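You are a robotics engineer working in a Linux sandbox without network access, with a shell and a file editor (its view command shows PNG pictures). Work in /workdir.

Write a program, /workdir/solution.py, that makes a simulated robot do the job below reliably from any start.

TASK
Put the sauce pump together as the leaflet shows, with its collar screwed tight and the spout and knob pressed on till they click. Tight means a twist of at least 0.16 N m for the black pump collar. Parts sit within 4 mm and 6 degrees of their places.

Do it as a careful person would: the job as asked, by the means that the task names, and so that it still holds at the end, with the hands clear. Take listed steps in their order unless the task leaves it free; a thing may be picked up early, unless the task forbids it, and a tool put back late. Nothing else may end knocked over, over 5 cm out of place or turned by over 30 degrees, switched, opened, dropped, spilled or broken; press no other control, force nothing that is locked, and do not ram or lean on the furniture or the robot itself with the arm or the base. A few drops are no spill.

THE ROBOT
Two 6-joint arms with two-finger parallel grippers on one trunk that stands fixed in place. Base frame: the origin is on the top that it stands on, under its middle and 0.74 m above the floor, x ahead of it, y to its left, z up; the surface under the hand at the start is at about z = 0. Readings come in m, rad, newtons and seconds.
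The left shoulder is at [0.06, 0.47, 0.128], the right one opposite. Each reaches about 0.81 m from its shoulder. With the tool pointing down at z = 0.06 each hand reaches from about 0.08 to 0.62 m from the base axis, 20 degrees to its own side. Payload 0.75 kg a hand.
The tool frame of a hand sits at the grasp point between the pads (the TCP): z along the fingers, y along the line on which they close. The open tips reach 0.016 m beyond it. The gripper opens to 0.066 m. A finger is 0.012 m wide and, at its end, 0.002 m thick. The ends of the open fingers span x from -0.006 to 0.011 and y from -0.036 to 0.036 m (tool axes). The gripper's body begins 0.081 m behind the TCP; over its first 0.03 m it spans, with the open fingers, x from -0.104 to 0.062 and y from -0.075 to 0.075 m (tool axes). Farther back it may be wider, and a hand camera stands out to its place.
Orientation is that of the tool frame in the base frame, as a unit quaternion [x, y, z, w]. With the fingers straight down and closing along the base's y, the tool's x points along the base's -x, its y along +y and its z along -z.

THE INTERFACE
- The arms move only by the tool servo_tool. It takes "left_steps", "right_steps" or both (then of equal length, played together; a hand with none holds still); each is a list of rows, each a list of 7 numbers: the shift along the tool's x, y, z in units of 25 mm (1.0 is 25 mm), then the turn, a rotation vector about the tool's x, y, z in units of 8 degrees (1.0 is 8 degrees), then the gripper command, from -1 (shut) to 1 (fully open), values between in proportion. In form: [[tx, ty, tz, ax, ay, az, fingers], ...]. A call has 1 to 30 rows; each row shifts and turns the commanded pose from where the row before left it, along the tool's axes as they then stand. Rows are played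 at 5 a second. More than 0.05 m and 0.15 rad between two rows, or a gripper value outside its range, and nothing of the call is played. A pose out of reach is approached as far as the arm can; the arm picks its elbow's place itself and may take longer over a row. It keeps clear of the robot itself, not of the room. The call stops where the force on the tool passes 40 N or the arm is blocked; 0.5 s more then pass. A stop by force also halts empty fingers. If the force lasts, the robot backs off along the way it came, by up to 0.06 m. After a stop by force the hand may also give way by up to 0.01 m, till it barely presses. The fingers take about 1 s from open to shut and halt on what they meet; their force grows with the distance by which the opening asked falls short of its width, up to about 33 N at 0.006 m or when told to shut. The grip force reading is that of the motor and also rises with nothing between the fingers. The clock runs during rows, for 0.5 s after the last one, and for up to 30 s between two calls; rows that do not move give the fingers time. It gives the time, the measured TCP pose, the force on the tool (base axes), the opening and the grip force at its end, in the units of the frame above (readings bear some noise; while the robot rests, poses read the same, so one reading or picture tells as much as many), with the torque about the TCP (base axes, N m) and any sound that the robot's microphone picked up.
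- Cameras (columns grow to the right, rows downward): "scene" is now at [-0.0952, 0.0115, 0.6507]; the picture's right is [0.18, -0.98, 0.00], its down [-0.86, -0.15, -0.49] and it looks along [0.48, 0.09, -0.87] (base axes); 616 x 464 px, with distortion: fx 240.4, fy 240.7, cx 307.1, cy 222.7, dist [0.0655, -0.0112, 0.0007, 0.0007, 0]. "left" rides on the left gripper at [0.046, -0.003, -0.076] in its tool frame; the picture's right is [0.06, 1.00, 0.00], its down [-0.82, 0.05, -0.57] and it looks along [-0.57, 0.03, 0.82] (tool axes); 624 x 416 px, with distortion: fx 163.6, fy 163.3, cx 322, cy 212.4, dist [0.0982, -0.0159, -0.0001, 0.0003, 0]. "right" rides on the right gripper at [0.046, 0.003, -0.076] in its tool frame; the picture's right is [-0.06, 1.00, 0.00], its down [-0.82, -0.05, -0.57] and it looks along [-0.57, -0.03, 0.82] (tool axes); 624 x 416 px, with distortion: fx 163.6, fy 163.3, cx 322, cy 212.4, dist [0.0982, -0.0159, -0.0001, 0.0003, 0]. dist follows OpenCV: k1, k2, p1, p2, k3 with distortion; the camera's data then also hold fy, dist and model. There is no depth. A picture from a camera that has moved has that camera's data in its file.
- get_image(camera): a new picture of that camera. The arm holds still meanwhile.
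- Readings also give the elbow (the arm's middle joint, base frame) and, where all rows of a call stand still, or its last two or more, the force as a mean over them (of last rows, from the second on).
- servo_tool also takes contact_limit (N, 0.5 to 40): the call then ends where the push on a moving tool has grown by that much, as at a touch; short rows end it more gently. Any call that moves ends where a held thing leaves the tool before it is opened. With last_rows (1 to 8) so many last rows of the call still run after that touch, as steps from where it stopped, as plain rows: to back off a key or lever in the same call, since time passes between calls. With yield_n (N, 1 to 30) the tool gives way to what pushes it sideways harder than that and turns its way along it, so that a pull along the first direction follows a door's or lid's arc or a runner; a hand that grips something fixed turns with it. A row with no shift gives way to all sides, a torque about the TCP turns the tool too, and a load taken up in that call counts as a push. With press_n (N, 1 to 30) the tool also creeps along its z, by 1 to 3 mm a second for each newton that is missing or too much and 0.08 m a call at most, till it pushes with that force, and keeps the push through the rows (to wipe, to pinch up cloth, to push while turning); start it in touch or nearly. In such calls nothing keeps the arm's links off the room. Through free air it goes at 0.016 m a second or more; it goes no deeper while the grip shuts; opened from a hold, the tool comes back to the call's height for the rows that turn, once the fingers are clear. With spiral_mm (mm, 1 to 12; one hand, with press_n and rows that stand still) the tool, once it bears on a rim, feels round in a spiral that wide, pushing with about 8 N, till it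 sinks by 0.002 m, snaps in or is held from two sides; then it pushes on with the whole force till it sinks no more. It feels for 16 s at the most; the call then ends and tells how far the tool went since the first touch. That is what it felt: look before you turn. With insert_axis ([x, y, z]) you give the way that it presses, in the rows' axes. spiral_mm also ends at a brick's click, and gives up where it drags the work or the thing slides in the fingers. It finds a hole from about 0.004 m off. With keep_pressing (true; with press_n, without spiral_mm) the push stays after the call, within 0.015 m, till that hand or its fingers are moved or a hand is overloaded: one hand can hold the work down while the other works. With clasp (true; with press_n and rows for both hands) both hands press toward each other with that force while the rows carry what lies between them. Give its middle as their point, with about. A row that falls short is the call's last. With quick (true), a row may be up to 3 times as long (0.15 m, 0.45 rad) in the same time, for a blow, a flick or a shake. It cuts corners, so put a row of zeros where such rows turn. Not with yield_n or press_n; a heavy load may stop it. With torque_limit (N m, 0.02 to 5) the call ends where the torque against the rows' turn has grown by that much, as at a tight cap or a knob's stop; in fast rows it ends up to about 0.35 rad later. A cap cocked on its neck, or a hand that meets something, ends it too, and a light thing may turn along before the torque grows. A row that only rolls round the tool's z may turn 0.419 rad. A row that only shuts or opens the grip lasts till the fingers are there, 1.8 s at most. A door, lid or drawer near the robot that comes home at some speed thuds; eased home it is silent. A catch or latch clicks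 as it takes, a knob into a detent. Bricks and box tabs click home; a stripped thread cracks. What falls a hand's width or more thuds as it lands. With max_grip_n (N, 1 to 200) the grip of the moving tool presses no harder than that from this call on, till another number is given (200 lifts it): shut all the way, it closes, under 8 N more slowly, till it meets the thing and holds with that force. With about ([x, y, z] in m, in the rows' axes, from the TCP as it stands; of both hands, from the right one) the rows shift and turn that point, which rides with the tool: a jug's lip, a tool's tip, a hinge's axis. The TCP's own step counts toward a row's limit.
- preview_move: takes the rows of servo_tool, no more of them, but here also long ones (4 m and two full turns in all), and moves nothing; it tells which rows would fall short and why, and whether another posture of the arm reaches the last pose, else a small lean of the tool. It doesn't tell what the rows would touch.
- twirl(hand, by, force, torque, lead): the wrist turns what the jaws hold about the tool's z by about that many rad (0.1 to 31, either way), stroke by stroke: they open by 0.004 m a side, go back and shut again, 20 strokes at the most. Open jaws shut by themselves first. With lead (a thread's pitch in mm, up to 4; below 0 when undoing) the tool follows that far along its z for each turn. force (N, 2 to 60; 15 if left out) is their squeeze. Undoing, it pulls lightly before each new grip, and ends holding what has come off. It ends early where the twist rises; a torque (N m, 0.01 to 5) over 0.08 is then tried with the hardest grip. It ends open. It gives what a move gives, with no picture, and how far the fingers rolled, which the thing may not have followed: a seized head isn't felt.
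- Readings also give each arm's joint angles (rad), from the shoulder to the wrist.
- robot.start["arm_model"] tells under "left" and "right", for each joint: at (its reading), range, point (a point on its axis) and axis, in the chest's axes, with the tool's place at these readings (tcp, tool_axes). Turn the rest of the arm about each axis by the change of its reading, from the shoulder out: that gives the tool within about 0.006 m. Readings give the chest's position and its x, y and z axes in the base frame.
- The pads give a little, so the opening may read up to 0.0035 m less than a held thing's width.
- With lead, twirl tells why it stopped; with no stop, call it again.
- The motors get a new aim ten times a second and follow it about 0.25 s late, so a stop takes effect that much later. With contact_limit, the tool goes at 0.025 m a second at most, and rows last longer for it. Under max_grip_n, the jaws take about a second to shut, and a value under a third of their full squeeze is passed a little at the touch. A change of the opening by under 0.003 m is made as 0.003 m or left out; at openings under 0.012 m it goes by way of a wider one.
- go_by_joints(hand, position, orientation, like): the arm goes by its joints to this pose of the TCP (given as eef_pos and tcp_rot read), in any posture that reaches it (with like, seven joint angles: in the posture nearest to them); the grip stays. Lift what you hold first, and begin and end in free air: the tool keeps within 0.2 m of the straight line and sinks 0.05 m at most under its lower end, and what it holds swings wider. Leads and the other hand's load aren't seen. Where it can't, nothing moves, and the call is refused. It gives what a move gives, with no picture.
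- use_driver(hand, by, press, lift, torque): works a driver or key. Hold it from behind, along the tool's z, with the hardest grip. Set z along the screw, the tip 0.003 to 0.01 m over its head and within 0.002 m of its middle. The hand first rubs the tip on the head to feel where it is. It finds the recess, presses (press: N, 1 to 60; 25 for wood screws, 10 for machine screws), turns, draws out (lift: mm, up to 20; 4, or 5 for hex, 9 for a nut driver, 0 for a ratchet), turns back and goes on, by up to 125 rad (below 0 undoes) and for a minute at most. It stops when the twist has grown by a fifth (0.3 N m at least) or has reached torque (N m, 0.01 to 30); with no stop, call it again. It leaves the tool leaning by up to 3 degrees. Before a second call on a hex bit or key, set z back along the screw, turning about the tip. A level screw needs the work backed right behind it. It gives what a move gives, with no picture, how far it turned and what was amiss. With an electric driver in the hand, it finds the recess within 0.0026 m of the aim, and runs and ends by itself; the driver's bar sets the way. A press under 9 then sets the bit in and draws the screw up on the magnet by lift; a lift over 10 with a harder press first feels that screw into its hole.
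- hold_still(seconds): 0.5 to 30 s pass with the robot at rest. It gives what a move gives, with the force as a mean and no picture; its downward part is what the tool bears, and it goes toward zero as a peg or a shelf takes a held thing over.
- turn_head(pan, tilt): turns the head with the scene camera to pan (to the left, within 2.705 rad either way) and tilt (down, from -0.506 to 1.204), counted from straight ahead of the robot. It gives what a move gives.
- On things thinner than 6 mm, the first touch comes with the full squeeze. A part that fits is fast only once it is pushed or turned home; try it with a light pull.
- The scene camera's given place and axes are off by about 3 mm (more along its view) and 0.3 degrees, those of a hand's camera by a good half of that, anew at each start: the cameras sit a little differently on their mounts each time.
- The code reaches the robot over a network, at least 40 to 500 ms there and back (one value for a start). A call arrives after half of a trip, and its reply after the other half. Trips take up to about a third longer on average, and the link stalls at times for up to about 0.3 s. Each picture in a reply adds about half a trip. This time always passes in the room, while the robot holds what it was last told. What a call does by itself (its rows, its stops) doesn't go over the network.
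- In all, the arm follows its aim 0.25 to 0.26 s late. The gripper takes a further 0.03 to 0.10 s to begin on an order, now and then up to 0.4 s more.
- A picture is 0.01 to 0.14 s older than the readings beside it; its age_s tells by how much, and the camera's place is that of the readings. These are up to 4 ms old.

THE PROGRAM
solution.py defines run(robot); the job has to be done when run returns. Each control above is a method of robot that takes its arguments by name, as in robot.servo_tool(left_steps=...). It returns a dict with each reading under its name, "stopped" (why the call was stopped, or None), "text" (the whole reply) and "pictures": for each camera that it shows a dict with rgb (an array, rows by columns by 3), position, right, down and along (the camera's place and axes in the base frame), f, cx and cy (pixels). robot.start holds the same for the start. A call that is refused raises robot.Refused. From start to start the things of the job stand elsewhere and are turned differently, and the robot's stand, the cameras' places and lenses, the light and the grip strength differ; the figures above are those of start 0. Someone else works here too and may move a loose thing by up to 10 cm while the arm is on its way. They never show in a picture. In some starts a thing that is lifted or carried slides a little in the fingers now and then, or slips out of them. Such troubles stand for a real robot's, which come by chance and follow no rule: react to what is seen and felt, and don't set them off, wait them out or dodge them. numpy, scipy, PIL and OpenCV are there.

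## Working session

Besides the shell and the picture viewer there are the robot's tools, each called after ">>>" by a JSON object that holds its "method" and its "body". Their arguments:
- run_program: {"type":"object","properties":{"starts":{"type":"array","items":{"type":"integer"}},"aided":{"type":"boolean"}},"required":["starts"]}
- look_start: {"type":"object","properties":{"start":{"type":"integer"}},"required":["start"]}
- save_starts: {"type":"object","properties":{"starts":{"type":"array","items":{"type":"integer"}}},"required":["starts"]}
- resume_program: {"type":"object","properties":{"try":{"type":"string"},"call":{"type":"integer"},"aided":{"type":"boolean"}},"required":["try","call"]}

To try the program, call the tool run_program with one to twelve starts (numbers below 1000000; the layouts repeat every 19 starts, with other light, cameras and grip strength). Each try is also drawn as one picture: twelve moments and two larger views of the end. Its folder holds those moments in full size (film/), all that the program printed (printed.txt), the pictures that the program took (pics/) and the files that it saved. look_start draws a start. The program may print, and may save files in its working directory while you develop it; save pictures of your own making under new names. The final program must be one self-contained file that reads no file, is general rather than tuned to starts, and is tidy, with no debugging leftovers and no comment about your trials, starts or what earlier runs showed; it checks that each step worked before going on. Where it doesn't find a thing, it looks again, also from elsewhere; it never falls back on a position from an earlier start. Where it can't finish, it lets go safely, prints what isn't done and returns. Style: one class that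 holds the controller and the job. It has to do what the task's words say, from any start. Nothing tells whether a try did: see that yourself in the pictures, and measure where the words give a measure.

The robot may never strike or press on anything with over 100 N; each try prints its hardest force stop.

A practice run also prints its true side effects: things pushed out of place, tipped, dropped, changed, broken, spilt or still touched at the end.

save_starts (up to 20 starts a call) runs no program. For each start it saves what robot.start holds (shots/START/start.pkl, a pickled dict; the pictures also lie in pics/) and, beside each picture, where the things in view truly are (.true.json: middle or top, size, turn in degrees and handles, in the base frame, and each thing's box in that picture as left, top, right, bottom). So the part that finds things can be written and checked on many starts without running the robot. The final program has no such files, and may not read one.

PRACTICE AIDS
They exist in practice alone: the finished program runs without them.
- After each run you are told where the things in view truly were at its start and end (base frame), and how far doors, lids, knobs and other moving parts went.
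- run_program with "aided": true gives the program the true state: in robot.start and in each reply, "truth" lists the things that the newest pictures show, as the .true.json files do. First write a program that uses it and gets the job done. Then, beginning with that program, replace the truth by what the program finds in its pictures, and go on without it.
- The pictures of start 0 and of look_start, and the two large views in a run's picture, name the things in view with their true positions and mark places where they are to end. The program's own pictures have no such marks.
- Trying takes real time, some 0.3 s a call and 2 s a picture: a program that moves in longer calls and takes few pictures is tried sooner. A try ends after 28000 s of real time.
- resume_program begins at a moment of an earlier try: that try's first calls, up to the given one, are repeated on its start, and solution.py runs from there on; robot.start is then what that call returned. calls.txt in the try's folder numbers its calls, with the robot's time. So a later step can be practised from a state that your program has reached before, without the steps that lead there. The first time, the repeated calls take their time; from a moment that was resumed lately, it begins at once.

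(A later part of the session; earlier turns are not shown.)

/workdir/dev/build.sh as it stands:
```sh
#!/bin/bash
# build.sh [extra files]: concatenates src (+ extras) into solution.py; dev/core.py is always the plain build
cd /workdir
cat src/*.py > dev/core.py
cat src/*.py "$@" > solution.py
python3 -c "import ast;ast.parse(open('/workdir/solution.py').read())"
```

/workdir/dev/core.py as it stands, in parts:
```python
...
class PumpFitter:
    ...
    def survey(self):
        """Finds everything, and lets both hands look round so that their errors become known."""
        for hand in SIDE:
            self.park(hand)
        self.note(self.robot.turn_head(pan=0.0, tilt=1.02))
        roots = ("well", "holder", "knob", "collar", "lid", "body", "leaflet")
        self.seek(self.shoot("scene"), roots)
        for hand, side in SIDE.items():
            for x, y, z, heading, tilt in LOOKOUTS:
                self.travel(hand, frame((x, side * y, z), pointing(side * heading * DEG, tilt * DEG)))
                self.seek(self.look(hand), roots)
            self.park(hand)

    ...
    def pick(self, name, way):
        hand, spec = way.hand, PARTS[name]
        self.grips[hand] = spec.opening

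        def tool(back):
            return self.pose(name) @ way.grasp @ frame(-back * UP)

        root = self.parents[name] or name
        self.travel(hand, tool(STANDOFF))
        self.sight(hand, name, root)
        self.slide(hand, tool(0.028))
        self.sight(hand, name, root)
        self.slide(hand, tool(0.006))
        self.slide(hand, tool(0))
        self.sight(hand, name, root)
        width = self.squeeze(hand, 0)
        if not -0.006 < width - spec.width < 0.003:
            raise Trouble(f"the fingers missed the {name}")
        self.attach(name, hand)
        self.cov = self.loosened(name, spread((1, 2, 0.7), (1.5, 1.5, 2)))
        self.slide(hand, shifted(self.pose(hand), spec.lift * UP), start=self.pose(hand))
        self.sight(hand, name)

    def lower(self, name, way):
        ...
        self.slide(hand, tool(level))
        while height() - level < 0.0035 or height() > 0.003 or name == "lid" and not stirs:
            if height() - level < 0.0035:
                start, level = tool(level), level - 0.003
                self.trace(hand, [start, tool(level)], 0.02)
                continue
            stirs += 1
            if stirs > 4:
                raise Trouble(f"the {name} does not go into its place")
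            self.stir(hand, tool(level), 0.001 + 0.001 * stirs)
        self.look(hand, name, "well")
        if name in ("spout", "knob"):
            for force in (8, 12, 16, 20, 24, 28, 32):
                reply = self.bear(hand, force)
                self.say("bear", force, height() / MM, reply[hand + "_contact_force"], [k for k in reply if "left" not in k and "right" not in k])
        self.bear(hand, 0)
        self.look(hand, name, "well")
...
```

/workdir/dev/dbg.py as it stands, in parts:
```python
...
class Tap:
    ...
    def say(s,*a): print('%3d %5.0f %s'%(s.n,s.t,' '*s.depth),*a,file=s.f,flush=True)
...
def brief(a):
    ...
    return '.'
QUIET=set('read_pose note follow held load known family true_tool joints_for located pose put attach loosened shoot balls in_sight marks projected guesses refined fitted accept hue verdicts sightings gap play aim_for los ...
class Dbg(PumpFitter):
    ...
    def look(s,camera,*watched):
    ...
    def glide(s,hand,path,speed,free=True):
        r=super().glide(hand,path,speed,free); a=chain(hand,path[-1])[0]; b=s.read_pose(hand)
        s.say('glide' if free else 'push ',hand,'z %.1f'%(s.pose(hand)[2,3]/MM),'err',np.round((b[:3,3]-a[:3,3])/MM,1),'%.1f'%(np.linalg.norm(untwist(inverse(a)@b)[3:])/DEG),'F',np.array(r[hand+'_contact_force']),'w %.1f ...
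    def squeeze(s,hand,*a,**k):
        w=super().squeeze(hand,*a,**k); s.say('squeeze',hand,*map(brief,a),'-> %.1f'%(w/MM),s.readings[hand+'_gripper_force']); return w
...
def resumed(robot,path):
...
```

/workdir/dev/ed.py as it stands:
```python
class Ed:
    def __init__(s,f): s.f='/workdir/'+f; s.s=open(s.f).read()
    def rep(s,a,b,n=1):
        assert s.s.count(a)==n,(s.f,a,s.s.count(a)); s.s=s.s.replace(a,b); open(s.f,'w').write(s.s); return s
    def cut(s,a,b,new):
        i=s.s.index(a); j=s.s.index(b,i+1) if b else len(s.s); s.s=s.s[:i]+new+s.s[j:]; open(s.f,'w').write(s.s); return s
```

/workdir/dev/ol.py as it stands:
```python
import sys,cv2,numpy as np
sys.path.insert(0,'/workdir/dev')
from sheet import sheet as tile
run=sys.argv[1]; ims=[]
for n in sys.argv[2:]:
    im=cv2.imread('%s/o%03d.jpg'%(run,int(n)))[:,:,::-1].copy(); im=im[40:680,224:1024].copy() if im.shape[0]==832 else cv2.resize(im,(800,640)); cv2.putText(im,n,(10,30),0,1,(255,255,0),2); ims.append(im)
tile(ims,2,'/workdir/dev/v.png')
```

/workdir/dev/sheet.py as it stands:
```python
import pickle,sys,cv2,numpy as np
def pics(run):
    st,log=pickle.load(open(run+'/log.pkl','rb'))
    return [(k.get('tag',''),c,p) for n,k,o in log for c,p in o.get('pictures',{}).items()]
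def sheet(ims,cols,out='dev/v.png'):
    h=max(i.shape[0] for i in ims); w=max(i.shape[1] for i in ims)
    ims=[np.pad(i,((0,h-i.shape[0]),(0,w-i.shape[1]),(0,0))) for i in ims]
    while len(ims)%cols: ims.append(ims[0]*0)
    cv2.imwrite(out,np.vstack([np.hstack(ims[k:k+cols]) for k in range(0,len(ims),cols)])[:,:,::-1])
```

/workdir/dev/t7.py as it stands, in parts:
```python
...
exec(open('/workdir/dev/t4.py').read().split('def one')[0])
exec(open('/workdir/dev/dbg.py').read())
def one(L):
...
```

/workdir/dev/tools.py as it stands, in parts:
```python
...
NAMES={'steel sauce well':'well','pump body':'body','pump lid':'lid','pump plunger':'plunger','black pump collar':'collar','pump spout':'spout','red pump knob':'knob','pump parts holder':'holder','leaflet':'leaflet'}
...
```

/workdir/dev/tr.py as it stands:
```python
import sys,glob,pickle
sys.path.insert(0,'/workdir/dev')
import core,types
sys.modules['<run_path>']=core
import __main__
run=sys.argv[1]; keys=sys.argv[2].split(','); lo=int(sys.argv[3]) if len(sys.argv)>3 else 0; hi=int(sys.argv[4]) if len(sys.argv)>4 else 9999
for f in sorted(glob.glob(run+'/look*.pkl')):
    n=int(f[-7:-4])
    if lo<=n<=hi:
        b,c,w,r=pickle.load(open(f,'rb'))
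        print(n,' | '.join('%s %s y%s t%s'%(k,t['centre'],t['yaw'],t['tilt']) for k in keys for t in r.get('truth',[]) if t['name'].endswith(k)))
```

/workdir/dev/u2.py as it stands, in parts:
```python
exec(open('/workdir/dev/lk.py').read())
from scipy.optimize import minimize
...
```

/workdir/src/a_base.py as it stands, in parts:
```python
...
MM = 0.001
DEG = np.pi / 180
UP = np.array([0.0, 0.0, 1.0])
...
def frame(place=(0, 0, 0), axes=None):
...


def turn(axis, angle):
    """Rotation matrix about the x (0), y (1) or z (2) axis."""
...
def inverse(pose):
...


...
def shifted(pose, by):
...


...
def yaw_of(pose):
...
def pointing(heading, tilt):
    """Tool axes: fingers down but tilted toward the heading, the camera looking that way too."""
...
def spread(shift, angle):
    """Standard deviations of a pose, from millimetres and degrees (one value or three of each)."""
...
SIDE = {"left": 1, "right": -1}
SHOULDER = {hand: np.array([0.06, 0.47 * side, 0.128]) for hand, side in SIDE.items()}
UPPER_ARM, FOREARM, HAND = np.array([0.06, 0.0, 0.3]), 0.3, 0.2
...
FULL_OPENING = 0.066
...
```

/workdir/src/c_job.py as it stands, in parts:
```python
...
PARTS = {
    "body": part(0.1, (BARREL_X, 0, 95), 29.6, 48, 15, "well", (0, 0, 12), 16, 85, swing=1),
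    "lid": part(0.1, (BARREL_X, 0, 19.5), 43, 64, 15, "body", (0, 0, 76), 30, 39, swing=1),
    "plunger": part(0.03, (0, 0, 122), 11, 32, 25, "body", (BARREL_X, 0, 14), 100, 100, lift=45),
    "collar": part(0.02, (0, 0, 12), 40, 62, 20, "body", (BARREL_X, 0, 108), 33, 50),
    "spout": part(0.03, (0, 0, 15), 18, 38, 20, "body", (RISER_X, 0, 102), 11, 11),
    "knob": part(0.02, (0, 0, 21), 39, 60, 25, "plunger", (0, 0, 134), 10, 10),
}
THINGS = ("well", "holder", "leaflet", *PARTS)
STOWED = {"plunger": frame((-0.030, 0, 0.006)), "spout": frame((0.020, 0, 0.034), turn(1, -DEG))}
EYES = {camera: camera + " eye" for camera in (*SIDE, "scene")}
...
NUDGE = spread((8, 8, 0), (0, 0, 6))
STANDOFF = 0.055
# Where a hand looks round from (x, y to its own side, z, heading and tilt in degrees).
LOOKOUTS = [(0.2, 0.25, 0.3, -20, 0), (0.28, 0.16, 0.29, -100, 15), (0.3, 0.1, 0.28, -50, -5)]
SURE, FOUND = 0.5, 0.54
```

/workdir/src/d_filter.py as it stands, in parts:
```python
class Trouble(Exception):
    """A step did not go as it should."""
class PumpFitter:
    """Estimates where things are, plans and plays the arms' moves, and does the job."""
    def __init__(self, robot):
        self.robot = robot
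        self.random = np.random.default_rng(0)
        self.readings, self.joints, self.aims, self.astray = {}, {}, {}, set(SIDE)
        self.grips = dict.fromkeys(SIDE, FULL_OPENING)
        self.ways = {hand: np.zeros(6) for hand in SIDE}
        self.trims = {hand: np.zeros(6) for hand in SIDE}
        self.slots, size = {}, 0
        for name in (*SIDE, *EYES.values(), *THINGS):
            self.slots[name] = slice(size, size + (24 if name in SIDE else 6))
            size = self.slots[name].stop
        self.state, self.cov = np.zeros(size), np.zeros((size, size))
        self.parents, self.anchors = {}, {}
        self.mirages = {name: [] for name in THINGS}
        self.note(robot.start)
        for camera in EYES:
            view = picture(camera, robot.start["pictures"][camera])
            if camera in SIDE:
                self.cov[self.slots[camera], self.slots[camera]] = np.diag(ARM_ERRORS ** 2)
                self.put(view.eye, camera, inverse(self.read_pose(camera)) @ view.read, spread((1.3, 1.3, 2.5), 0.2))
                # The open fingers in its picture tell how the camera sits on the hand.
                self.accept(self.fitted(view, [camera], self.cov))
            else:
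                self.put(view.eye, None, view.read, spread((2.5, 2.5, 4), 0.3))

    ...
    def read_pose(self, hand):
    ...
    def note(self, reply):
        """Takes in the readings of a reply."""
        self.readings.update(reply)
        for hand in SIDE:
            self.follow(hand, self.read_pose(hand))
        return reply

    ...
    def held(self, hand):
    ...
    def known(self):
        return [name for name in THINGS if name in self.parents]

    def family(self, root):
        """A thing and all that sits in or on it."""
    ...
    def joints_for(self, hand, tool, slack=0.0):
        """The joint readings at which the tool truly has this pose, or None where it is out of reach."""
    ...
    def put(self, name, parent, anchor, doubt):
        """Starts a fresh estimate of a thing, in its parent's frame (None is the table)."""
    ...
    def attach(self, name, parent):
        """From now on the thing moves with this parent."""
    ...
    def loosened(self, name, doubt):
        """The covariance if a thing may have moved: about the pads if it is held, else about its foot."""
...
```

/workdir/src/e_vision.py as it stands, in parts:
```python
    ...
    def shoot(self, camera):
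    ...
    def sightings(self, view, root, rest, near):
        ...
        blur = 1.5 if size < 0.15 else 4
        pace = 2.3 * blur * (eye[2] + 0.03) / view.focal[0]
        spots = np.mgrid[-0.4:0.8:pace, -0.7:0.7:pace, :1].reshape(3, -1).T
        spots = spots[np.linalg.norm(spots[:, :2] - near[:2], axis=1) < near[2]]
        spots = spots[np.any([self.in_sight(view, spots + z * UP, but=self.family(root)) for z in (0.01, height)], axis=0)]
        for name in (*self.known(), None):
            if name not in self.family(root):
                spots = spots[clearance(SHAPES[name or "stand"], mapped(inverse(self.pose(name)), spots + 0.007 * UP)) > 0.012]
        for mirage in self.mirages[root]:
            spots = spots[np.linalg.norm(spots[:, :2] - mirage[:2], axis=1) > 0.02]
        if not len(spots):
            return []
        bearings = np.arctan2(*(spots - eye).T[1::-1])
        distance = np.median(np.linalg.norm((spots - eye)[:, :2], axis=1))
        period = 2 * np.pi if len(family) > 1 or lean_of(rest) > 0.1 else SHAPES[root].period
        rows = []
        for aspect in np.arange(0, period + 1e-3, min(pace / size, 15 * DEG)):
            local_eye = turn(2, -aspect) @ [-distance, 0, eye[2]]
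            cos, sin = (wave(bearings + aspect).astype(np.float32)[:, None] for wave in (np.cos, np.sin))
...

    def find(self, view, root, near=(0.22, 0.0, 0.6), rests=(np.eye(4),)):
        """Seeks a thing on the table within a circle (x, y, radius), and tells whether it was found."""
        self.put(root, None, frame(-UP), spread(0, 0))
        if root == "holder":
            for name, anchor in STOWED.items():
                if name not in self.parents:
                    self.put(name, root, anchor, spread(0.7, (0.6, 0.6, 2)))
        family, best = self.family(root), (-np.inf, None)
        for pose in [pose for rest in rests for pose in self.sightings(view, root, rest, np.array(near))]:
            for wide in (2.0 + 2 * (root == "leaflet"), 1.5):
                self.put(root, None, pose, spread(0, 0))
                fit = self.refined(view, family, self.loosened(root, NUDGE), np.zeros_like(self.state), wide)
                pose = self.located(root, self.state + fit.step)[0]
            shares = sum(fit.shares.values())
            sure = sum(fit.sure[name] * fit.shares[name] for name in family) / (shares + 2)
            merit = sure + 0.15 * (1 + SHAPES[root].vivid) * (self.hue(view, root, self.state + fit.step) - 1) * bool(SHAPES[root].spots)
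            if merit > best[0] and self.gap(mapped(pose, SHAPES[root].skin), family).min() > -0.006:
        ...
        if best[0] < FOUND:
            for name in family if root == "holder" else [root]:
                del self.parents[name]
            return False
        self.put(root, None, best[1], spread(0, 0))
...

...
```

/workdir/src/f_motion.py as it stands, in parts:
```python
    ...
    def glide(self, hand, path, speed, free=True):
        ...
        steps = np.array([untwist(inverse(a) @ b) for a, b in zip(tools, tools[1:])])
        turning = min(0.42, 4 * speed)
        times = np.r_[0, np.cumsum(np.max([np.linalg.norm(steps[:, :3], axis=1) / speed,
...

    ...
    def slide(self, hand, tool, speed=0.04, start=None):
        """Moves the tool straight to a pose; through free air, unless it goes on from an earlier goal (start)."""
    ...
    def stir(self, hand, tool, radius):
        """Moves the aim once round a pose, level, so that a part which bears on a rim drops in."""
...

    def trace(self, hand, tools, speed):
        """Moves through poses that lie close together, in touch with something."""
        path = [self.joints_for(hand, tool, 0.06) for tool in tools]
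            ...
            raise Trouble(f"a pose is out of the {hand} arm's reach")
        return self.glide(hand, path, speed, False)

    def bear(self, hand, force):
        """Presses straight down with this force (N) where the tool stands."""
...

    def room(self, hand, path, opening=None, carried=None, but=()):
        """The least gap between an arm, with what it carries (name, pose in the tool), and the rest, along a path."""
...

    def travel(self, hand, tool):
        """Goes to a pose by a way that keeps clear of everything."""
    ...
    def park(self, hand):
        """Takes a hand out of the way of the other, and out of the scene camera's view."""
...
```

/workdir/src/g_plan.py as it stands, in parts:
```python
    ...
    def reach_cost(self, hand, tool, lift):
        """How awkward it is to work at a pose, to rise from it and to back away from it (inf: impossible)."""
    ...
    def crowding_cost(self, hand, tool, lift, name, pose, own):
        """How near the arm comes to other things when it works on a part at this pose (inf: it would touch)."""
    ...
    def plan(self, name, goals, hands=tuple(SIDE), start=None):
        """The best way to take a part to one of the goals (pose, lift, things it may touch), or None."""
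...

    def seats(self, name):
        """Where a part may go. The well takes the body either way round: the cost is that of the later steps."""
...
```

```bash
cd /workdir && cat > src/h_steps.py <<'E'
    # ---------------------------------------------------------------------------------- seeking

    def lose(self, name):
        """Forgets where a thing is, but not where to begin the search for it."""
        self.traces[name] = self.pose(name)[:3, 3]
        del self.parents[name]

    def missing(self):
        return [name for name in SOUGHT if name not in self.parents and name not in self.stowed]

    def seek(self, view):
        """Seeks in a picture what is missing: round its last place, if it had one."""
        for name in self.missing():
            self.find(view, name, (*self.traces[name][:2], 0.14) if name in self.traces else WORKTOP)

    def survey(self):
        """Finds everything, and lets both hands look round so that their errors become known."""
        for hand in SIDE:
            self.park(hand)
        self.note(self.robot.turn_head(pan=0.0, tilt=1.02))
        self.seek(self.shoot("scene"))
        for hand, side in SIDE.items():
            for x, y, z, heading, tilt in LOOKOUTS:
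                self.travel(hand, frame((x, side * y, z), pointing(side * heading * DEG, tilt * DEG)))
                self.seek(self.look(hand))
            self.park(hand)

    def muster(self, needed):
        """Makes sure that the places of these things are known."""
        for camera in (*SIDE, "scene"):
            if any(name not in self.parents for name in needed):
                self.seek(self.shoot(camera))
        if any(name not in self.parents for name in needed):
            self.survey()
        for name in needed:
            if name not in self.parents:
                raise Trouble(f"the {name} was not found")

    def sight(self, hand, name, *others):
        """Looks at a thing and at what carries it; it must be where it is expected."""
        root = self.root(name)
        view = self.look(hand, *dict.fromkeys((root, name, *others)))
        verdicts = [view.verdicts[kin] for kin in self.family(root) if kin in view.verdicts]
        if np.mean(verdicts or 0) < SURE:
            self.lose(root)
            raise Trouble(f"the {root} is not where it was expected")
        return view

    # ------------------------------------------------------------------------------------ steps

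    def approach(self, hand, name, grasp):
        """Brings the open fingers round a part, looking on the way."""
        self.grips[hand] = PARTS[name].opening

        def tool(back):
            return self.pose(name) @ grasp @ frame(-back * UP)

        self.park(OTHER[hand])
        self.travel(hand, tool(STANDOFF))
        self.sight(hand, name)
        self.slide(hand, tool(0.028))
        self.sight(hand, name)
        self.slide(hand, tool(0.006))
        self.slide(hand, tool(0))
        self.sight(hand, name)

    def close_on(self, hand, name, force=200):
        if not -0.006 < self.squeeze(hand, 0, force) - PARTS[name].width < 0.003:
            raise Trouble(f"the fingers missed the {name}")

    def let_go(self, hand, name):
        self.squeeze(hand, PARTS[name].opening)
        self.slide(hand, self.pose(hand) @ frame(-STANDOFF * UP), start=self.pose(hand))

    def pick(self, name, way):
        hand = way.hand
        self.approach(hand, name, way.grasp)
        self.close_on(hand, name)
        self.attach(name, hand)
        self.stowed.discard(name)
        self.cov = self.loosened(name, spread((1, 2, 0.7), (1.5, 1.5, 2)))
        self.slide(hand, shifted(self.pose(hand), PARTS[name].lift * UP), start=self.pose(hand))
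        self.look(hand, name)

    def lower(self, name, way):
        """Carries a held part over its place and lowers it till it is in; stirs it where it catches."""
        hand, spec = way.hand, PARTS[name]

        def seat():
            return self.pose(spec.base) @ way.goal.anchor @ way.spin

        def tool(height):
            return shifted(seat(), height * UP) @ inverse(self.pose(name, hand))

        def height():
            return self.pose(name)[2, 3] - seat()[2, 3]

        self.travel(hand, tool(spec.clear + 0.02))
        self.sight(hand, "well", name)
        for stop in (spec.clear + 0.006, spec.entry + 0.006)[spec.clear == spec.entry:]:
            self.slide(hand, tool(stop))
            self.sight(hand, "well", name)
        level, stirs = spec.entry + 0.002, 0
        self.slide(hand, tool(level))
        while True:
            before, level = height(), level - 0.004
            self.trace(hand, [tool(level + 0.004), tool(level)], 0.02)
            if height() - level < (0.003 if before - height() < 0.0015 else 0.007):
                continue
            # The lid's lip can only be told from the well's rim by stirring.
            if height() < 0.003 and (stirs or name != "lid"):
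                break
            stirs += 1
            if stirs > 4:
                raise Trouble(f"the {name} does not go into its place")
            self.trace(hand, [tool(level), tool(height() - 0.003)], 0.02)
            level = height() - 0.003
            self.stir(hand, tool(level), 0.001 + 0.001 * stirs)

    def press(self, hand, name):
        """Presses a held part down, harder and harder, till it clicks."""
        for force in range(10, 35, 4):
            if not self.clicks:
                self.bear(hand, force)
        self.bear(hand, 0)
        if not self.clicks:
            raise Trouble(f"the {name} does not click")

    def screw(self):
        """Turns the collar down its thread, stroke by stroke, till it is tight."""
        hand, grasps = self.stroke()
        self.approach(hand, "collar", grasps[0])
        turned = 0.0
        while turned < 1.5 * THREAD_LENGTH / THREAD_LEAD:
            self.close_on(hand, "collar", 25)
            tools = [shifted(self.pose("collar") @ grasp, -THREAD_LEAD * STROKE_STEP * count * UP)
                     for count, grasp in enumerate(grasps)]
            count, tight = 0, False
            while count < len(tools) - 1 and not tight:
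                # The steps are short once the twist begins to rise.
                steps = 1 if self.twist_on(hand) > 0.15 else 4
                self.trace(hand, tools[count:count + steps + 1], 0.1)
                count, tight = min(count + steps, len(tools) - 1), self.twist_on(hand) > TIGHT
            turned += count * STROKE_STEP
            sunk = min(THREAD_LEAD * count * STROKE_STEP, self.anchors["collar"][2, 3] - PARTS["collar"].seat[2, 3] + THREAD_LENGTH)
            self.anchors["collar"] = shifted(self.anchors["collar"], -sunk * UP)
            self.cov = self.loosened("collar", spread((0.1, 0.1, 0.5), 0.1))
            self.cov = self.loosened("body", BODY_PLAY)
            if tight:
                break
            self.squeeze(hand, PARTS["collar"].opening)
            self.trace(hand, [self.pose("collar") @ grasp for grasp in grasps[::-1]], 0.2, True)
            self.sight(hand, "collar")
            self.slide(hand, self.pose("collar") @ grasps[0])
        self.let_go(hand, "collar")
        self.sight(hand, "collar")
        if not tight:
            raise Trouble("the collar does not get tight")

    def fit(self, name):
        spec = PARTS[name]
        self.muster(["well", name])
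        way = self.plan(name, self.seats(name))
        self.pick(name, way)
        self.clicks = 0
        self.lower(name, way)
        if name in ("spout", "knob"):
            self.press(way.hand, name)
        self.bear(way.hand, 0)
        self.look(way.hand, name)
        self.put(name, spec.base, frame(spec.seat[:3, 3], turn(2, yaw_of(self.pose(name, spec.base)))), spread(0.7, (0.7, 0.7, 1.5)))
        self.cov = self.loosened("body", BODY_PLAY)
        self.let_go(way.hand, name)
        self.sight(way.hand, name)
        if name == "collar":
            self.screw()

    def recover(self):
        for hand in SIDE:
            name = self.held(hand)
            if name:
                raise Trouble("no recovery")
            if self.grips[hand] == 0:
                self.squeeze(hand, FULL_OPENING)
            if self.pose(hand)[2, 3] < 0.2:
                self.slide(hand, self.pose(hand) @ frame(-0.04 * UP))

    def assemble(self):
        self.survey()
        for name in PARTS:
            for _ in range(4):
                try:
                    self.fit(name)
                    break
                except Trouble as trouble:
                    print("Setback:", trouble)
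                    self.recover()
            else:
                print("Not done:", name)
                break
        for hand in SIDE:
            self.park(hand)


def run(robot):
    PumpFitter(robot).assemble()
E
python3 - <<'E'
import sys; sys.path.insert(0,'/workdir/dev')
from ed import Ed
Ed('src/a_base.py').rep('SHOULDER = {','OTHER = {"left": "right", "right": "left"}\nSHOULDER = {')
Ed('src/c_job.py').rep('STANDOFF = 0.055\n','''BODY_PLAY = spread((0.7, 0.7, 0.2), 0.4)
STANDOFF = 0.055
THREAD_LENGTH, THREAD_LEAD, STROKE_STEP = 0.008, 0.0025 / (2 * np.pi), 5 * DEG
TIGHT = 0.4
WORKTOP = (0.22, 0.0, 0.6)
''').rep('STOWED = {','SOUGHT = ("well", "holder", "knob", "collar", "lid", "body", "leaflet", "plunger", "spout")\nSTOWED = {').rep('(0, 0, 134), 10, 10)','(0, 0, 133), 11, 11)')
Ed('src/d_filter.py').rep('''        self.mirages = {name: [] for name in THINGS}
''','''        self.traces, self.stowed, self.clicks = {}, set(STOWED), 0
''').rep('''        self.readings.update(reply)
''','''        self.readings.update(reply)
        self.clicks += any(sound in str(reply.get("heard")) for sound in ("snap", "click"))
''').rep('''        return [name for name in THINGS if name in self.parents]
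''','''        return [name for name in THINGS if self.root(name) in self.parents]

    def root(self, name):
        """The outermost thing that a thing sits in or on, or the thing itself."""
        return self.root(self.parents[name]) if self.parents.get(name) in THINGS else name
''')
Ed('src/e_vision.py').rep('''        for mirage in self.mirages[root]:
            spots = spots[np.linalg.norm(spots[:, :2] - mirage[:2], axis=1) > 0.02]
''','').rep('near=(0.22, 0.0, 0.6), rests','near, rests').rep('''            for name, anchor in STOWED.items():
                if name not in self.parents:
                    self.put(name, root, anchor, spread(0.7, (0.6, 0.6, 2)))
''','''            for name in self.stowed:
                self.put(name, root, STOWED[name], spread(0.7, (0.6, 0.6, 2)))
''').rep('''            for name in family if root == "holder" else [root]:
                del self.parents[name]
''','''            del self.parents[root]
''')
Ed('src/f_motion.py').rep('''    def trace(self, hand, tools, speed):
        """Moves through poses that lie close together, in touch with something."""''','''    def trace(self, hand, tools, speed, free=False):
        """Moves through poses that lie close together."""''').rep('return self.glide(hand, path, speed, False)','return self.glide(hand, path, speed, free)').rep('''    def room(self''','''    def twist_on(self, hand):
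        """The twist (N m) against a clockwise turn about the vertical, from the wrist's last motor."""
        axis = self.read_pose(hand)[:3, 2]
        return np.dot(self.readings[hand + "_torque"], axis) / axis[2]

    def room(self''').rep('turning = min(0.42, 4 * speed)','turning = min(0.45, 4.5 * speed)')
Ed('src/g_plan.py').rep('''    def seats(self''','''    def stroke(self):
        """The hand and the run of grasps that turn the collar clockwise best."""
        pose, best = self.pose("collar"), (-np.inf, None, None)
        for hand in SIDE:
            for tilt in np.arange(0, 31, 6) * DEG:
                run = []
                for heading in np.arange(540, 0, -15) * DEG:
                    tool = pose @ self.grasp("collar", heading, tilt)
                    cost = self.reach_cost(hand, tool, 0) + 0.5 * tilt
                    if cost < np.inf:
                        cost += self.crowding_cost(hand, tool, 0, "collar", pose, self.family("well"))
                    joints = self.joints_for(hand, tool)
                    if cost == np.inf or run and np.abs(joints - run[-1][2]).max() > 0.5:
                        run = []
                    if cost < np.inf:
                        run = run[-14:] + [(heading, cost, joints)]
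                    for first in range(len(run) - 2):
                        merit = np.log(run[first][0] - heading) - 2 * max(cost for _, cost, _ in run[first:])
                        if merit > best[0]:
                            best = (merit, hand, [self.grasp("collar", angle, tilt)
                                                  for angle in np.arange(run[first][0], heading - DEG, -STROKE_STEP)])
        if best[1] is None:
            raise Trouble("neither hand can turn the collar")
        return best[1:]

    def seats(self''')
Ed('dev/dbg.py').rep("look glide trace bear slide sight seek squeeze","look glide trace bear slide sight seek squeeze root missing twist_on muster close_on").rep("'w %.1f'%(r[hand+'_gripper_width']/MM))","'w %.1f'%(r[hand+'_gripper_width']/MM),'T %.2f'%s.twist_on(hand))")
E
cat > dev/x2.py <<'E'

def run(robot):
    s=Dbg(robot)
    try: s.assemble()
    except Exception as e: s.say(traceback.format_exc()); print('CRASH',repr(e))
    s.say('END',[(NAMES[t['name']],t['centre'],t['yaw'],t['tilt']) for t in s.robot.last.get('truth',[])])
E
dev/build.sh dev/tools.py dev/dbg.py dev/x2.py
```

```text
(no output)
```

>>> {"method": "run_program", "body": {"starts": [4,10], "aided": true}}

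```text
start 4: the program ran to its end; ended at 678 s after 301 calls; force stops 0; side effects: sp lid is still touched; sp spout is still touched; sp spout does not stay where it was left; picture: runs/014_start4/film.png
truly, at the start (base frame, m): steel sauce well middle [0.158, -0.041, 0.048], turned 77.0 degrees; pump body middle [0.293, 0.139, 0.057], turned 66.0 degrees; pump lid middle [0.142, 0.186, 0.012], turned 110.0 degrees; pump plunger middle [0.361, -0.214, 0.078], turned -106.0 degrees; black pump collar middle [0.139, -0.315, 0.01], turned -157.0 degrees; pump spout middle [0.338, -0.298, 0.05], turned -106.0 degrees; red pump knob middle [0.292, -0.115, 0.014], turned -113.0 degrees; pump parts holder middle [0.353, -0.243, 0.026], turned -106.0 degrees; leaflet middle [0.534, 0.006, 0.133], turned -89.0 degrees
truly, at the end (base frame, m): steel sauce well middle [0.158, -0.042, 0.048], turned 77.0 degrees; pump body middle [0.158, -0.041, 0.069], turned -105.0 degrees; pump lid middle [0.158, -0.043, 0.1], turned -103.0 degrees; pump plunger middle [0.166, -0.012, 0.098], turned -75.0 degrees; black pump collar middle [0.166, -0.011, 0.122], turned -88.0 degrees; pump spout middle [0.14, -0.172, 0.109], turned -106.0 degrees; red pump knob middle [0.292, -0.115, 0.014], turned -113.0 degrees; pump parts holder middle [0.354, -0.244, 0.026], turned -105.0 degrees; leaflet middle [0.534, 0.006, 0.133], turned -89.0 degrees
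Setback: the collar is not where it was expected
Setback: the spout does not click
CRASH Trouble('no recovery')

start 10: the program ran to its end; ended at 839 s after 365 calls; force stops 0; side effects: sp knob is still touched; picture: runs/014_start10/film.png
truly, at the start (base frame, m): steel sauce well middle [0.434, 0.018, 0.048], turned -151.0 degrees; pump body middle [0.25, 0.077, 0.057], turned 55.0 degrees; pump lid middle [0.404, 0.236, 0.012], turned -14.0 degrees; pump plunger middle [0.436, -0.138, 0.078], turned -69.0 degrees; black pump collar middle [0.297, -0.022, 0.01], turned -122.0 degrees; pump spout middle [0.468, -0.219, 0.05], turned -69.0 degrees; red pump knob middle [0.414, -0.32, 0.014], turned 160.0 degrees; pump parts holder middle [0.447, -0.166, 0.026], turned -69.0 degrees; leaflet middle [0.647, 0.057, 0.133], turned -88.0 degrees
truly, at the end (base frame, m): steel sauce well middle [0.434, 0.018, 0.048], turned -151.0 degrees; pump body middle [0.433, 0.016, 0.07], turned 29.0 degrees; pump lid middle [0.433, 0.016, 0.1], turned 29.0 degrees; pump plunger middle [0.406, 0.0, 0.099], turned -46.0 degrees; black pump collar middle [0.405, 0.0, 0.123], turned -116.0 degrees; pump spout middle [0.493, 0.047, 0.129], turned 27.0 degrees; red pump knob middle [0.404, -0.003, 0.174], turned 175.0 degrees; pump parts holder middle [0.447, -0.166, 0.026], turned -69.0 degrees; leaflet middle [0.647, 0.057, 0.133], turned -88.0 degrees
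Setback: the knob does not click
CRASH Trouble('no recovery')
```

```bash
cd /workdir; sed -n '/ screw/,$p' runs/014_start4/log.txt | grep -v 'travel\|park' | cut -c1-210 | awk '!/push .*T 0.0|push .*T -0.0/' | head -120
```

```text
171   373    screw
171   373     stroke
171   373     = stroke . 3.7s 
171   373     approach right collar [-1.4 1.4 22.0 y0 l180.0]
172   384       glide right z 199.1 err [-0.8 -0.7  1.7] 0.7 F [ 3.  12.5  4.1] w 61.7 T -0.01
173   384      look right body:0.80 lid:0.84 plunger:0.85 collar:0.89 | err collar(1.1 -0.6 0.6 0.0 1.2)
173   384         on body collar [-30.9 0.4 108.6 y149 l0.5]
174   388      glide right z 170.3 err [ 0.5 -0.2 -0.2] 0.2 F [0.4 1.3 3. ] w 61.7 T 0.01
175   388      look right lid:0.85 plunger:0.86 collar:0.88 | err collar(1.1 -0.6 0.5 0.0 0.9)
175   388         on body collar [-31.0 0.5 108.5 y149 l0.3]
176   391      glide right z 147.7 err [ 1.3 -0.2 -0.9] 0.4 F [0.4 2.4 2.7] w 61.7 T -0.03
177   392      glide right z 143.1 err [-1.3  0.2  0.5] 0.4 F [ 2.7 12.4  1.1] w 61.7 T -0.01
178   392      look right lid:0.85 plunger:0.82 collar:0.88 | err collar(1.2 -0.7 0.5 0.0 0.5)
178   392         on body collar [-31.0 0.6 108.4 y149 l0.4]
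179   397     squeeze right 0 25 -> 41.0 21.7
191   422     squeeze right 0.062 -> 61.9 0.1
193   432     glide right z 142.9 err [ 1.3 -0.1  1.8] 0.5 F [ 2.3  8.3 -0.1] w 61.9 T -0.03
194   432     look right lid:0.82 plunger:0.84 collar:0.86 | err collar(1.0 -0.1 1.4 0.0 0.4)
194   432        on body collar [-30.8 0.6 107.0 y149 l0.3]
195   435     glide right z 140.7 err [ 0.3 -0.7 -0.6] 0.1 F [ 2.7 12.   0.9] w 61.9 T 0.00
196   438     squeeze right 0 25 -> 41.0 22.1
198   442     push  right z 140.8 err [-0.9  1.2 -0.3] 1.0 F [-1.4 -5.8  0. ] w 41.0 T 0.11
206   459     push  right z 139.8 err [ 0.2  0.3 -0.1] 0.5 F [ 3.5 11.   0.2] w 41.0 T 0.11
208   463     squeeze right 0.062 -> 61.9 0.0
210   473     glide right z 140.8 err [0.1 0.4 0.9] 0.2 F [ 3.   9.7 -0.1] w 61.9 T -0.02
211   473     look right lid:0.81 plunger:0.82 collar:0.85 | err collar(0.8 -0.7 0.7 0.0 0.6)
211   473        on body collar [-30.8 0.5 105.3 y149 l0.4]
212   476     glide right z 139.5 err [-0.2  0.1 -0.2] 0.4 F [ 2.7 10.8  1.1] w 61.9 T 0.04
213   479     squeeze right 0 25 -> 41.0 22.3
224   502     push  right z 139.4 err [ 0.6 -0.5  1.2] 0.6 F [ 2.6  8.9 -0.2] w 41.0 T 0.10
225   504     squeeze right 0.062 -> 61.9 0.0
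227   514     glide right z 139.6 err [ 0.5 -0.5  1.3] 0.4 F [ 2.  10.   0.6] w 61.9 T -0.02
228   514     look right lid:0.84 plunger:0.83 collar:0.86 | err collar(0.8 -1.0 1.3 0.0 0.7)
228   514        on body collar [-30.8 0.5 103.8 y149 l0.4]
229   517     glide right z 137.9 err [-0.2 -0.6 -0.4] 0.2 F [-2.1 -8.6 -1.7] w 61.9 T -0.03
230   520     squeeze right 0 25 -> 40.9 22.6
232   524     push  right z 138.0 err [-0.6  1.1 -0.1] 0.6 F [0.2 1.  0.5] w 40.9 T 0.11
235   530     push  right z 137.6 err [-0.5  1.2 -0. ] 0.6 F [-2.5 -8.6  0. ] w 40.9 T 0.10
242   545     squeeze right 0.062 -> 61.9 0.0
244   555     glide right z 138.0 err [ 0.5 -0.1  1.1] 0.3 F [2.6 9.3 0.7] w 61.9 T -0.00
245   555     look right lid:0.84 plunger:0.83 collar:0.86 | err collar(1.7 -0.9 0.7 0.0 0.8)
245   555        on body collar [-30.7 0.4 102.4 y149 l0.3]
246   558     glide right z 136.4 err [ 0.3 -0.2 -0.4] 0.4 F [-2.1 -8.6 -2.4] w 61.9 T 0.03
247   561     squeeze right 0 25 -> 40.9 22.6
259   586     squeeze right 0.062 -> 61.9 0.2
261   597     glide right z 136.6 err [ 0.4 -0.3  1.3] 0.4 F [2.4 9.6 0.4] w 61.9 T -0.04
262   597     look right lid:0.85 plunger:0.79 collar:0.87 | err collar(1.4 -1.3 0.7 0.0 0.9)
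262   597        on body collar [-30.7 0.3 101.2 y149 l0.4]
263   600     glide right z 135.0 err [-0.1 -0.2 -0.7] 0.1 F [ 2.3 11.   2. ] w 61.9 T -0.02
264   603     squeeze right 0 25 -> 40.9 22.2
265   605     push  right z 136.0 err [-0.4  0.7  0.5] 1.7 F [-1.7 -9.4  0.3] w 40.9 T 0.23
266   606     push  right z 135.6 err [-0.1  1.4  0.1] 2.0 F [-1.9 -8.7  1.2] w 40.9 T 0.29
267   608     push  right z 135.5 err [-0.1  1.5  0. ] 2.5 F [-0.8 -4.9 -0.1] w 40.9 T 0.32
268   609     push  right z 135.5 err [-1.3  1.8  0.1] 1.9 F [-0.5 -0.4  1. ] w 40.5 T 0.23
269   610     push  right z 135.5 err [-1.5  2.2  0.1] 2.7 F [-2.6 -6.4  0.1] w 40.1 T 0.34
270   612     push  right z 135.7 err [-1.3  2.4  0.3] 2.8 F [-2.  -6.6 -0.8] w 40.1 T 0.32
271   613     push  right z 135.8 err [-1.6  2.5  0.4] 4.4 F [-1.2 -4.5 -0.5] w 39.9 T 0.62
271   613     let_go right collar
272   615      >> servo_tool None right hand out of reach, approached as far as the arm can: row 1 (row 1: the arm can't take that pose from this posture; short by 0.0 m and 0.07 rad)
272   615      squeeze right 0.062 -> 61.7 0.1
274   618     look right leaflet:0.90 body:0.76 lid:0.84 plunger:0.85 collar:0.70 | err collar(1.7 -1.3 1.2 0.0 1.3)
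274   618        on body collar [-30.7 0.3 101.0 y149 l0.5]
274   618   fit spout
274   618    plan spout .
274   618    = plan {cost=0.03353 hand=right tilt=22.5 heading=150} 0.2s 
274   618    pick spout {cost=0.03353 hand=right tilt=22.5 heading=150}
274   618     approach right spout [1.7 -1.0 25.0 y150 l157.5]
275   625       glide right z 110.6 err [18.7 13.7  1. ] 4.3 F [0.6 0.6 3.9] w 37.8 T 0.02
276   625      look right well:0.88 holder:0.85 leaflet:0.78 spout:0.84 knob:0.86 | err spout(0.1 0.5 -0.6 0.4 0.0) holder(0.4 0.6 0.0 0.3 0.0)
276   625         on holder spout [20.0 0.2 33.8 y0 l1.0]
277   629      glide right z 85.9 err [14.6 13.1  1.2] 4.8 F [ 1.3 -0.6  2.7] w 37.8 T -0.02
278   629      look right well:0.88 holder:0.86 leaflet:0.73 spout:0.85 knob:0.84 | err spout(0.2 0.5 -0.6 0.4 0.0) holder(0.4 0.6 0.0 0.3 0.0)
278   629         on holder spout [20.0 0.2 33.8 y0 l1.0]
279   632      glide right z 66.2 err [8.8 9.3 1.9] 5.0 F [ 1.6 -1.   3.9] w 37.8 T 0.01
280   634      glide right z 61.0 err [4.6 5.3 2.2] 5.3 F [ 5.8  3.6 -1. ] w 37.8 T 0.03
281   634      look right holder:0.84 leaflet:0.79 spout:0.84 knob:0.88 | err spout(0.2 0.5 -0.6 0.5 0.0) holder(0.4 0.6 0.0 0.3 0.0)
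281   634         on holder spout [20.0 0.2 33.8 y0 l1.0]
282   638     squeeze right 0 200 -> 17.7 32.9
284   640     look right well:0.76 holder:0.78 leaflet:0.80 spout:0.83 knob:0.80 | err spout(-0.1 1.3 -0.8 0.1 -0.1)
284   640        in hand spout grip pt [ 8.6 -0.2  9.6] axis [-0.39  -0.045 -0.92 ] world [352.2 -260.1 63.2 y-102 l1.9]
284   640    lower spout {cost=0.03353 hand=right tilt=22.5 heading=150}
285   646      glide right z 177.3 err [  7.7 -21.    4.3] 4.2 F [0.  1.2 3.8] w 17.5 T -0.03
286   646     look right well:0.86 holder:0.84 leaflet:0.87 body:0.76 lid:0.79 collar:0.88 spout:0.85 knob:0.82 | err spout(1.8 0.2 -0.5 1.1 0.5)
286   646        in hand spout grip pt [ 8.6 -0.3  9.5] axis [-0.39  -0.043 -0.92 ] world [163.3 -92.4 149.8 y-101 l2.5]
287   650     glide right z 161.1 err [  1.7 -19.    2.7] 2.5 F [-0.6 -5.9 -2.8] w 17.5 T 0.03
288   650     look right well:0.87 holder:0.86 leaflet:0.88 body:0.77 lid:0.76 spout:0.84 knob:0.88 | err spout(2.3 0.0 -0.4 0.8 -0.0)
288   650        in hand spout grip pt [ 8.6 -0.3  9.5] axis [-0.39  -0.043 -0.92 ] world [154.9 -88.1 134.0 y-102 l1.0]
289   654     glide right z 154.2 err [ -0.9 -15.4  -0. ] 0.7 F [-2.  -5.8 -2. ] w 17.5 T 0.04
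293   660    press right spout
301   678    !! press Trouble('the spout does not click')
301   678   !! fit Trouble('the spout does not click')
301   678   recover
301   678   !! recover Trouble('no recovery')
301   678  !! assemble Trouble('no recovery')
301   678  Traceback (most recent call last):
  File "solution.py", line 1354, in assemble
    self.fit(name)
    ~~~~~~~~^^^^^^
  File "solution.py", line 1442, in g
    try: r=f(s,*a,**k)
           ~^^^^^^^^^^
  File "solution.py", line 1329, in fit
    self.press(way.hand, name)
    ~~~~~~~~~~^^^^^^^^^^^^^^^^
  File "solution.py", line 1442, in g
    try: r=f(s,*a,**k)
           ~^^^^^^^^^^
  File "solution.py", line 1288, in press
    raise Trouble(f"the {name} does not click")
<run_path>.Trouble: the spout does not click

During handling of the above exception, another exception occurred:

Traceback (most recent call last):
  File "solution.py", line 1455, in run
    try: s.assemble()
         ~~~~~~~~~~^^
  File "solution.py", line 1442, in g
    try: r=f(s,*a,**k)
           ~^^^^^^^^^^
```

```bash
cd /workdir && grep '>>\|!!\|= plan\|= stroke\|approach' runs/014_start10/log.txt | cut -c1-220; sed -n '/lower knob/,/Traceback/p' runs/014_start10/log.txt | cut -c1-200;  python3 dev/tr.py runs/014_start10 knob,plunger 340 400; grep -c . runs/014_start10/log.txt; sed -n '/ screw/,/fit spout/p' runs/014_start10/log.txt | grep push | awk '{printf "%s ", $NF}'
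```

```text
 20    71    = plan {cost=1.093 hand=left tilt=22.5 heading=270} 0.4s 
 20    71     approach left body [-31.0 2.0 105.0 y-90 l157.5]
 48   128    = plan {cost=0.0714 hand=left tilt=15 heading=270} 0.3s 
 48   128     approach left lid [-31.0 0.7 29.7 y-90 l165.0]
 86   206    = plan {cost=0.1003 hand=right tilt=30 heading=105} 0.2s 
 86   206     approach right plunger [0.8 -3.2 131.7 y105 l150.0]
137   306    = plan {cost=0.04879 hand=right tilt=22.5 heading=60} 0.5s 
137   306     approach right collar [-1.0 -1.7 22.0 y60 l157.5]
172   374     = stroke . 1.0s 
172   374     approach left collar [-2.2 0.0 21.9 y-0 l156.0]
298   684    = plan {cost=0.4984 hand=right tilt=30 heading=15} 0.3s 
298   684     approach right spout [-3.2 -0.8 24.7 y15 l150.0]
332   769     >> servo_tool None heard: snap
338   780    = plan {cost=0.06901 hand=right tilt=22.5 heading=75} 0.2s 
338   780     approach right knob [-0.5 -1.9 31.0 y75 l157.5]
365   839    !! press Trouble('the knob does not click')
365   839   !! fit Trouble('the knob does not click')
365   839   !! recover Trouble('no recovery')
365   839  !! assemble Trouble('no recovery')
348   800    lower knob {cost=0.06901 hand=right tilt=22.5 heading=75}
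348   800     travel right [407.8 3.8 221.4 y63 l156.4]
349   807      glide right z 223.1 err [1.6 1.  1.6] 0.6 F [6.5 8.2 1.3] w 38.0 T -0.02
350   807     look right leaflet:0.85 lid:0.81 plunger:0.84 collar:0.88 spout:0.82 knob:0.79 | err knob(0.3 -0.6 0.5 0.0 -1.6)
350   807        in hand knob grip pt [4.2 0.1 9.4] axis [-0.399  0.017 -0.917] world [408.7 5.5 192.5 y-17 l0.4]
351   811     glide right z 208.0 err [-0.6  0.8  0.7] 0.3 F [ 3.2  5.1 -1.1] w 38.0 T -0.01
352   811     look right well:0.89 leaflet:0.82 lid:0.79 plunger:0.85 collar:0.87 spout:0.76 knob:0.82 | err knob(0.4 -0.4 1.3 0.0 -0.7)
352   811        in hand knob grip pt [4.2 0.1 9.3] axis [-0.4    0.017 -0.916] world [406.7 5.8 177.3 y-17 l0.3]
353   814     glide right z 204.4 err [-0.8  1.   1.2] 0.2 F [ 9.7 13.3  4.5] w 38.0 T -0.01
354   816     push  right z 200.2 err [-0.6  0.6  1. ] 0.4 F [ 9.1 12.9  4.9] w 38.0 T -0.00
355   817     push  right z 194.5 err [ 0.3 -0.6 -0.7] 0.4 F [ 8.7 12.8  4.9] w 38.0 T 0.04
356   819     push  right z 191.5 err [ 0.3 -1.2  0.3] 0.4 F [ 9.4 12.4  4.4] w 38.0 T 0.02
357   821     push  right z 191.5 err [ 0.3 -1.1  4.2] 0.8 F [6.  8.9 5.5] w 38.0 T -0.01
357   821    press right knob
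365   839    !! press Trouble('the knob does not click')
365   839   !! fit Trouble('the knob does not click')
365   839   recover
365   839   !! recover Trouble('no recovery')
365   839  !! assemble Trouble('no recovery')
365   839  Traceback (most recent call last):
340 knob [0.414, -0.32, 0.014] y160.0 t0 | plunger [0.407, 0.002, 0.098] y-47.0 t0
342 knob [0.414, -0.32, 0.014] y160.0 t0 | plunger [0.407, 0.002, 0.098] y-47.0 t0
345 knob [0.414, -0.32, 0.014] y160.0 t0 | plunger [0.407, 0.002, 0.098] y-47.0 t0
348 knob [0.415, -0.319, 0.044] y160.0 t2 | plunger [0.407, 0.002, 0.098] y-47.0 t0
350 knob [0.408, 0.004, 0.206] y173.0 t2 | plunger [0.407, 0.002, 0.098] y-47.0 t0
352 knob [0.406, 0.004, 0.19] y173.0 t1 | plunger [0.407, 0.002, 0.098] y-47.0 t0
544
0.05 -0.01 0.11 0.07 0.12 0.03 0.06 0.07 0.08 -0.00 0.06 0.12 0.05 0.07 -0.04 0.09 0.03 0.15 0.05 0.08 0.09 0.10 0.13 0.18 -0.03 0.02 -0.05 0.07 0.14 0.06 0.10 0.08 0.10 0.04 0.12 0.13 0.07 0.14 0.09 0.17 0.16 0.05 0.13 -0.11 -0.08 0.00 0.11 0.11 0.13 0.12 0.08 0.14 0.10 0.22 0.23 0.05 0.03 0.09 0.10 0.10 0.17 0.15 0.29 0.47 -0.00 
```

```bash
cd /workdir && python3 - <<'E'
import sys; sys.path.insert(0,'/workdir/dev')
from ed import Ed
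Ed('dev/dbg.py').rep('''    def squeeze(s''','''    def bear(s,hand,force):
        r=super().bear(hand,force); s.say('bear',force,brief(s.pose(hand)),'F',np.array(r[hand+'_contact_force']),'T',np.array(r[hand+'_torque']),'w %.1f'%(r[hand+'_gripper_width']/MM),[(NAMES[t['name']],t['centre'],t['tilt']) for t in r.get('truth',[]) if NAMES[t['name']] in ('plunger',s.held(hand))]); return r
    def squeeze(s''')
E
cat > dev/x3.py <<'E'

def run(robot):
    s=resumed(robot,'/workdir/runs/014_start10/state357.pkl'); hand='right'
    s.look(hand,'knob')
    for f in (10,14,18,22,26,30,34,38,42,46):
        s.bear(hand,f)
        if s.clicks: break
    s.look(hand,'knob')
E
ls runs/014_start10/state3[45]*; dev/build.sh dev/tools.py dev/dbg.py dev/x3.py
```

```text
runs/014_start10/state348.pkl
runs/014_start10/state357.pkl
```

>>> {"method": "resume_program", "body": {"try": "runs/014_start10", "call": 357, "aided": true}}

```text
start 10: the program ran to its end; ended at 841 s after 10 calls; force stops 0; side effects: sp knob is still touched; picture: runs/015_start10/film.png
truly, at the start (base frame, m): steel sauce well middle [0.434, 0.018, 0.048], turned -151.0 degrees; pump body middle [0.25, 0.077, 0.057], turned 55.0 degrees; pump lid middle [0.404, 0.236, 0.012], turned -14.0 degrees; pump plunger middle [0.436, -0.138, 0.078], turned -69.0 degrees; black pump collar middle [0.297, -0.022, 0.01], turned -122.0 degrees; pump spout middle [0.468, -0.219, 0.05], turned -69.0 degrees; red pump knob middle [0.414, -0.32, 0.014], turned 160.0 degrees; pump parts holder middle [0.447, -0.166, 0.026], turned -69.0 degrees; leaflet middle [0.647, 0.057, 0.133], turned -88.0 degrees
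truly, at the end (base frame, m): steel sauce well middle [0.434, 0.018, 0.048], turned -151.0 degrees; pump body middle [0.433, 0.016, 0.07], turned 29.0 degrees; pump lid middle [0.433, 0.016, 0.1], turned 29.0 degrees; pump plunger middle [0.405, 0.0, 0.098], turned -46.0 degrees; black pump collar middle [0.405, 0.0, 0.123], turned -117.0 degrees; pump spout middle [0.492, 0.047, 0.129], turned 27.0 degrees; red pump knob middle [0.404, -0.002, 0.172], turned 174.0 degrees; pump parts holder middle [0.447, -0.166, 0.026], turned -69.0 degrees; leaflet middle [0.647, 0.057, 0.133], turned -88.0 degrees
```

```bash
cd /workdir && cut -c1-260 runs/015_start10/log.txt; python3 dev/ol.py runs/015_start10 358 367
```

```text
358     0  look right well:0.91 leaflet:0.86 lid:0.80 plunger:0.88 collar:0.88 knob:0.84 | err knob(-0.2 -0.4 0.5 0.0 -1.1)
358     0     in hand knob grip pt [4.2 0.1 9.3] axis [-0.4    0.02  -0.916] world [408.2 3.9 160.5 y-17 l0.9]
359   824  bear 10 [408.5 2.5 190.6 y64 l155.3] F [-2.2 -2.4  3.4] T [ 0.2  -0.14  0.  ] w 38.0 [('plunger', [0.407, 0.002, 0.098], 0), ('knob', [0.408, 0.002, 0.173], 0)]
360   826  bear 14 [408.6 2.2 190.4 y64 l155.0] F [ 5.   7.2 14.3] T [-0.19  0.12 -0.01] w 38.0 [('plunger', [0.407, 0.002, 0.098], 0), ('knob', [0.408, 0.002, 0.173], 0)]
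361   829  bear 18 [408.0 1.3 190.4 y65 l154.7] F [ 4.1  6.3 14.5] T [ 0.01 -0.12 -0.02] w 38.0 [('plunger', [0.407, 0.001, 0.098], 0), ('knob', [0.407, 0.001, 0.173], 1)]
362   831  bear 22 [407.4 0.7 190.7 y65 l154.4] F [ 5.1  9.2 16.9] T [-0.09  0.01 -0.05] w 38.0 [('plunger', [0.407, 0.001, 0.098], 1), ('knob', [0.407, 0.0, 0.173], 1)]
363   833  bear 26 [406.4 -0.2 190.9 y65 l154.2] F [ 6.7 10.7 17.7] T [-0.07  0.03  0.  ] w 38.0 [('plunger', [0.406, 0.001, 0.098], 1), ('knob', [0.406, 0.0, 0.173], 1)]
364   835  bear 30 [405.1 -1.1 190.5 y66 l154.0] F [ 8.1 10.  20.1] T [-0.07  0.04 -0.02] w 38.0 [('plunger', [0.405, 0.001, 0.098], 1), ('knob', [0.404, -0.001, 0.173], 1)]
365   838  bear 34 [404.3 -2.0 190.6 y66 l153.9] F [ 8.  11.7 23.1] T [-0.03  0.03 -0.03] w 38.0 [('plunger', [0.405, 0.0, 0.098], 2), ('knob', [0.404, -0.002, 0.173], 2)]
366   840  >> servo_tool None heard: snap
366   840  bear 38 [404.0 -2.3 189.7 y66 l153.3] F [11.9 17.3 22.7] T [ 0.08 -0.05  0.02] w 38.0 [('plunger', [0.405, 0.0, 0.098], 2), ('knob', [0.404, -0.002, 0.172], 2)]
367   840  look right well:0.86 leaflet:0.85 lid:0.82 plunger:0.86 collar:0.82 knob:0.78 | err knob(0.1 -0.1 1.9 0.0 0.0)
367   840     in hand knob grip pt [4.2 0.1 9.3] axis [-0.403  0.021 -0.915] world [404.6 0.8 159.9 y-16 l3.0]
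```

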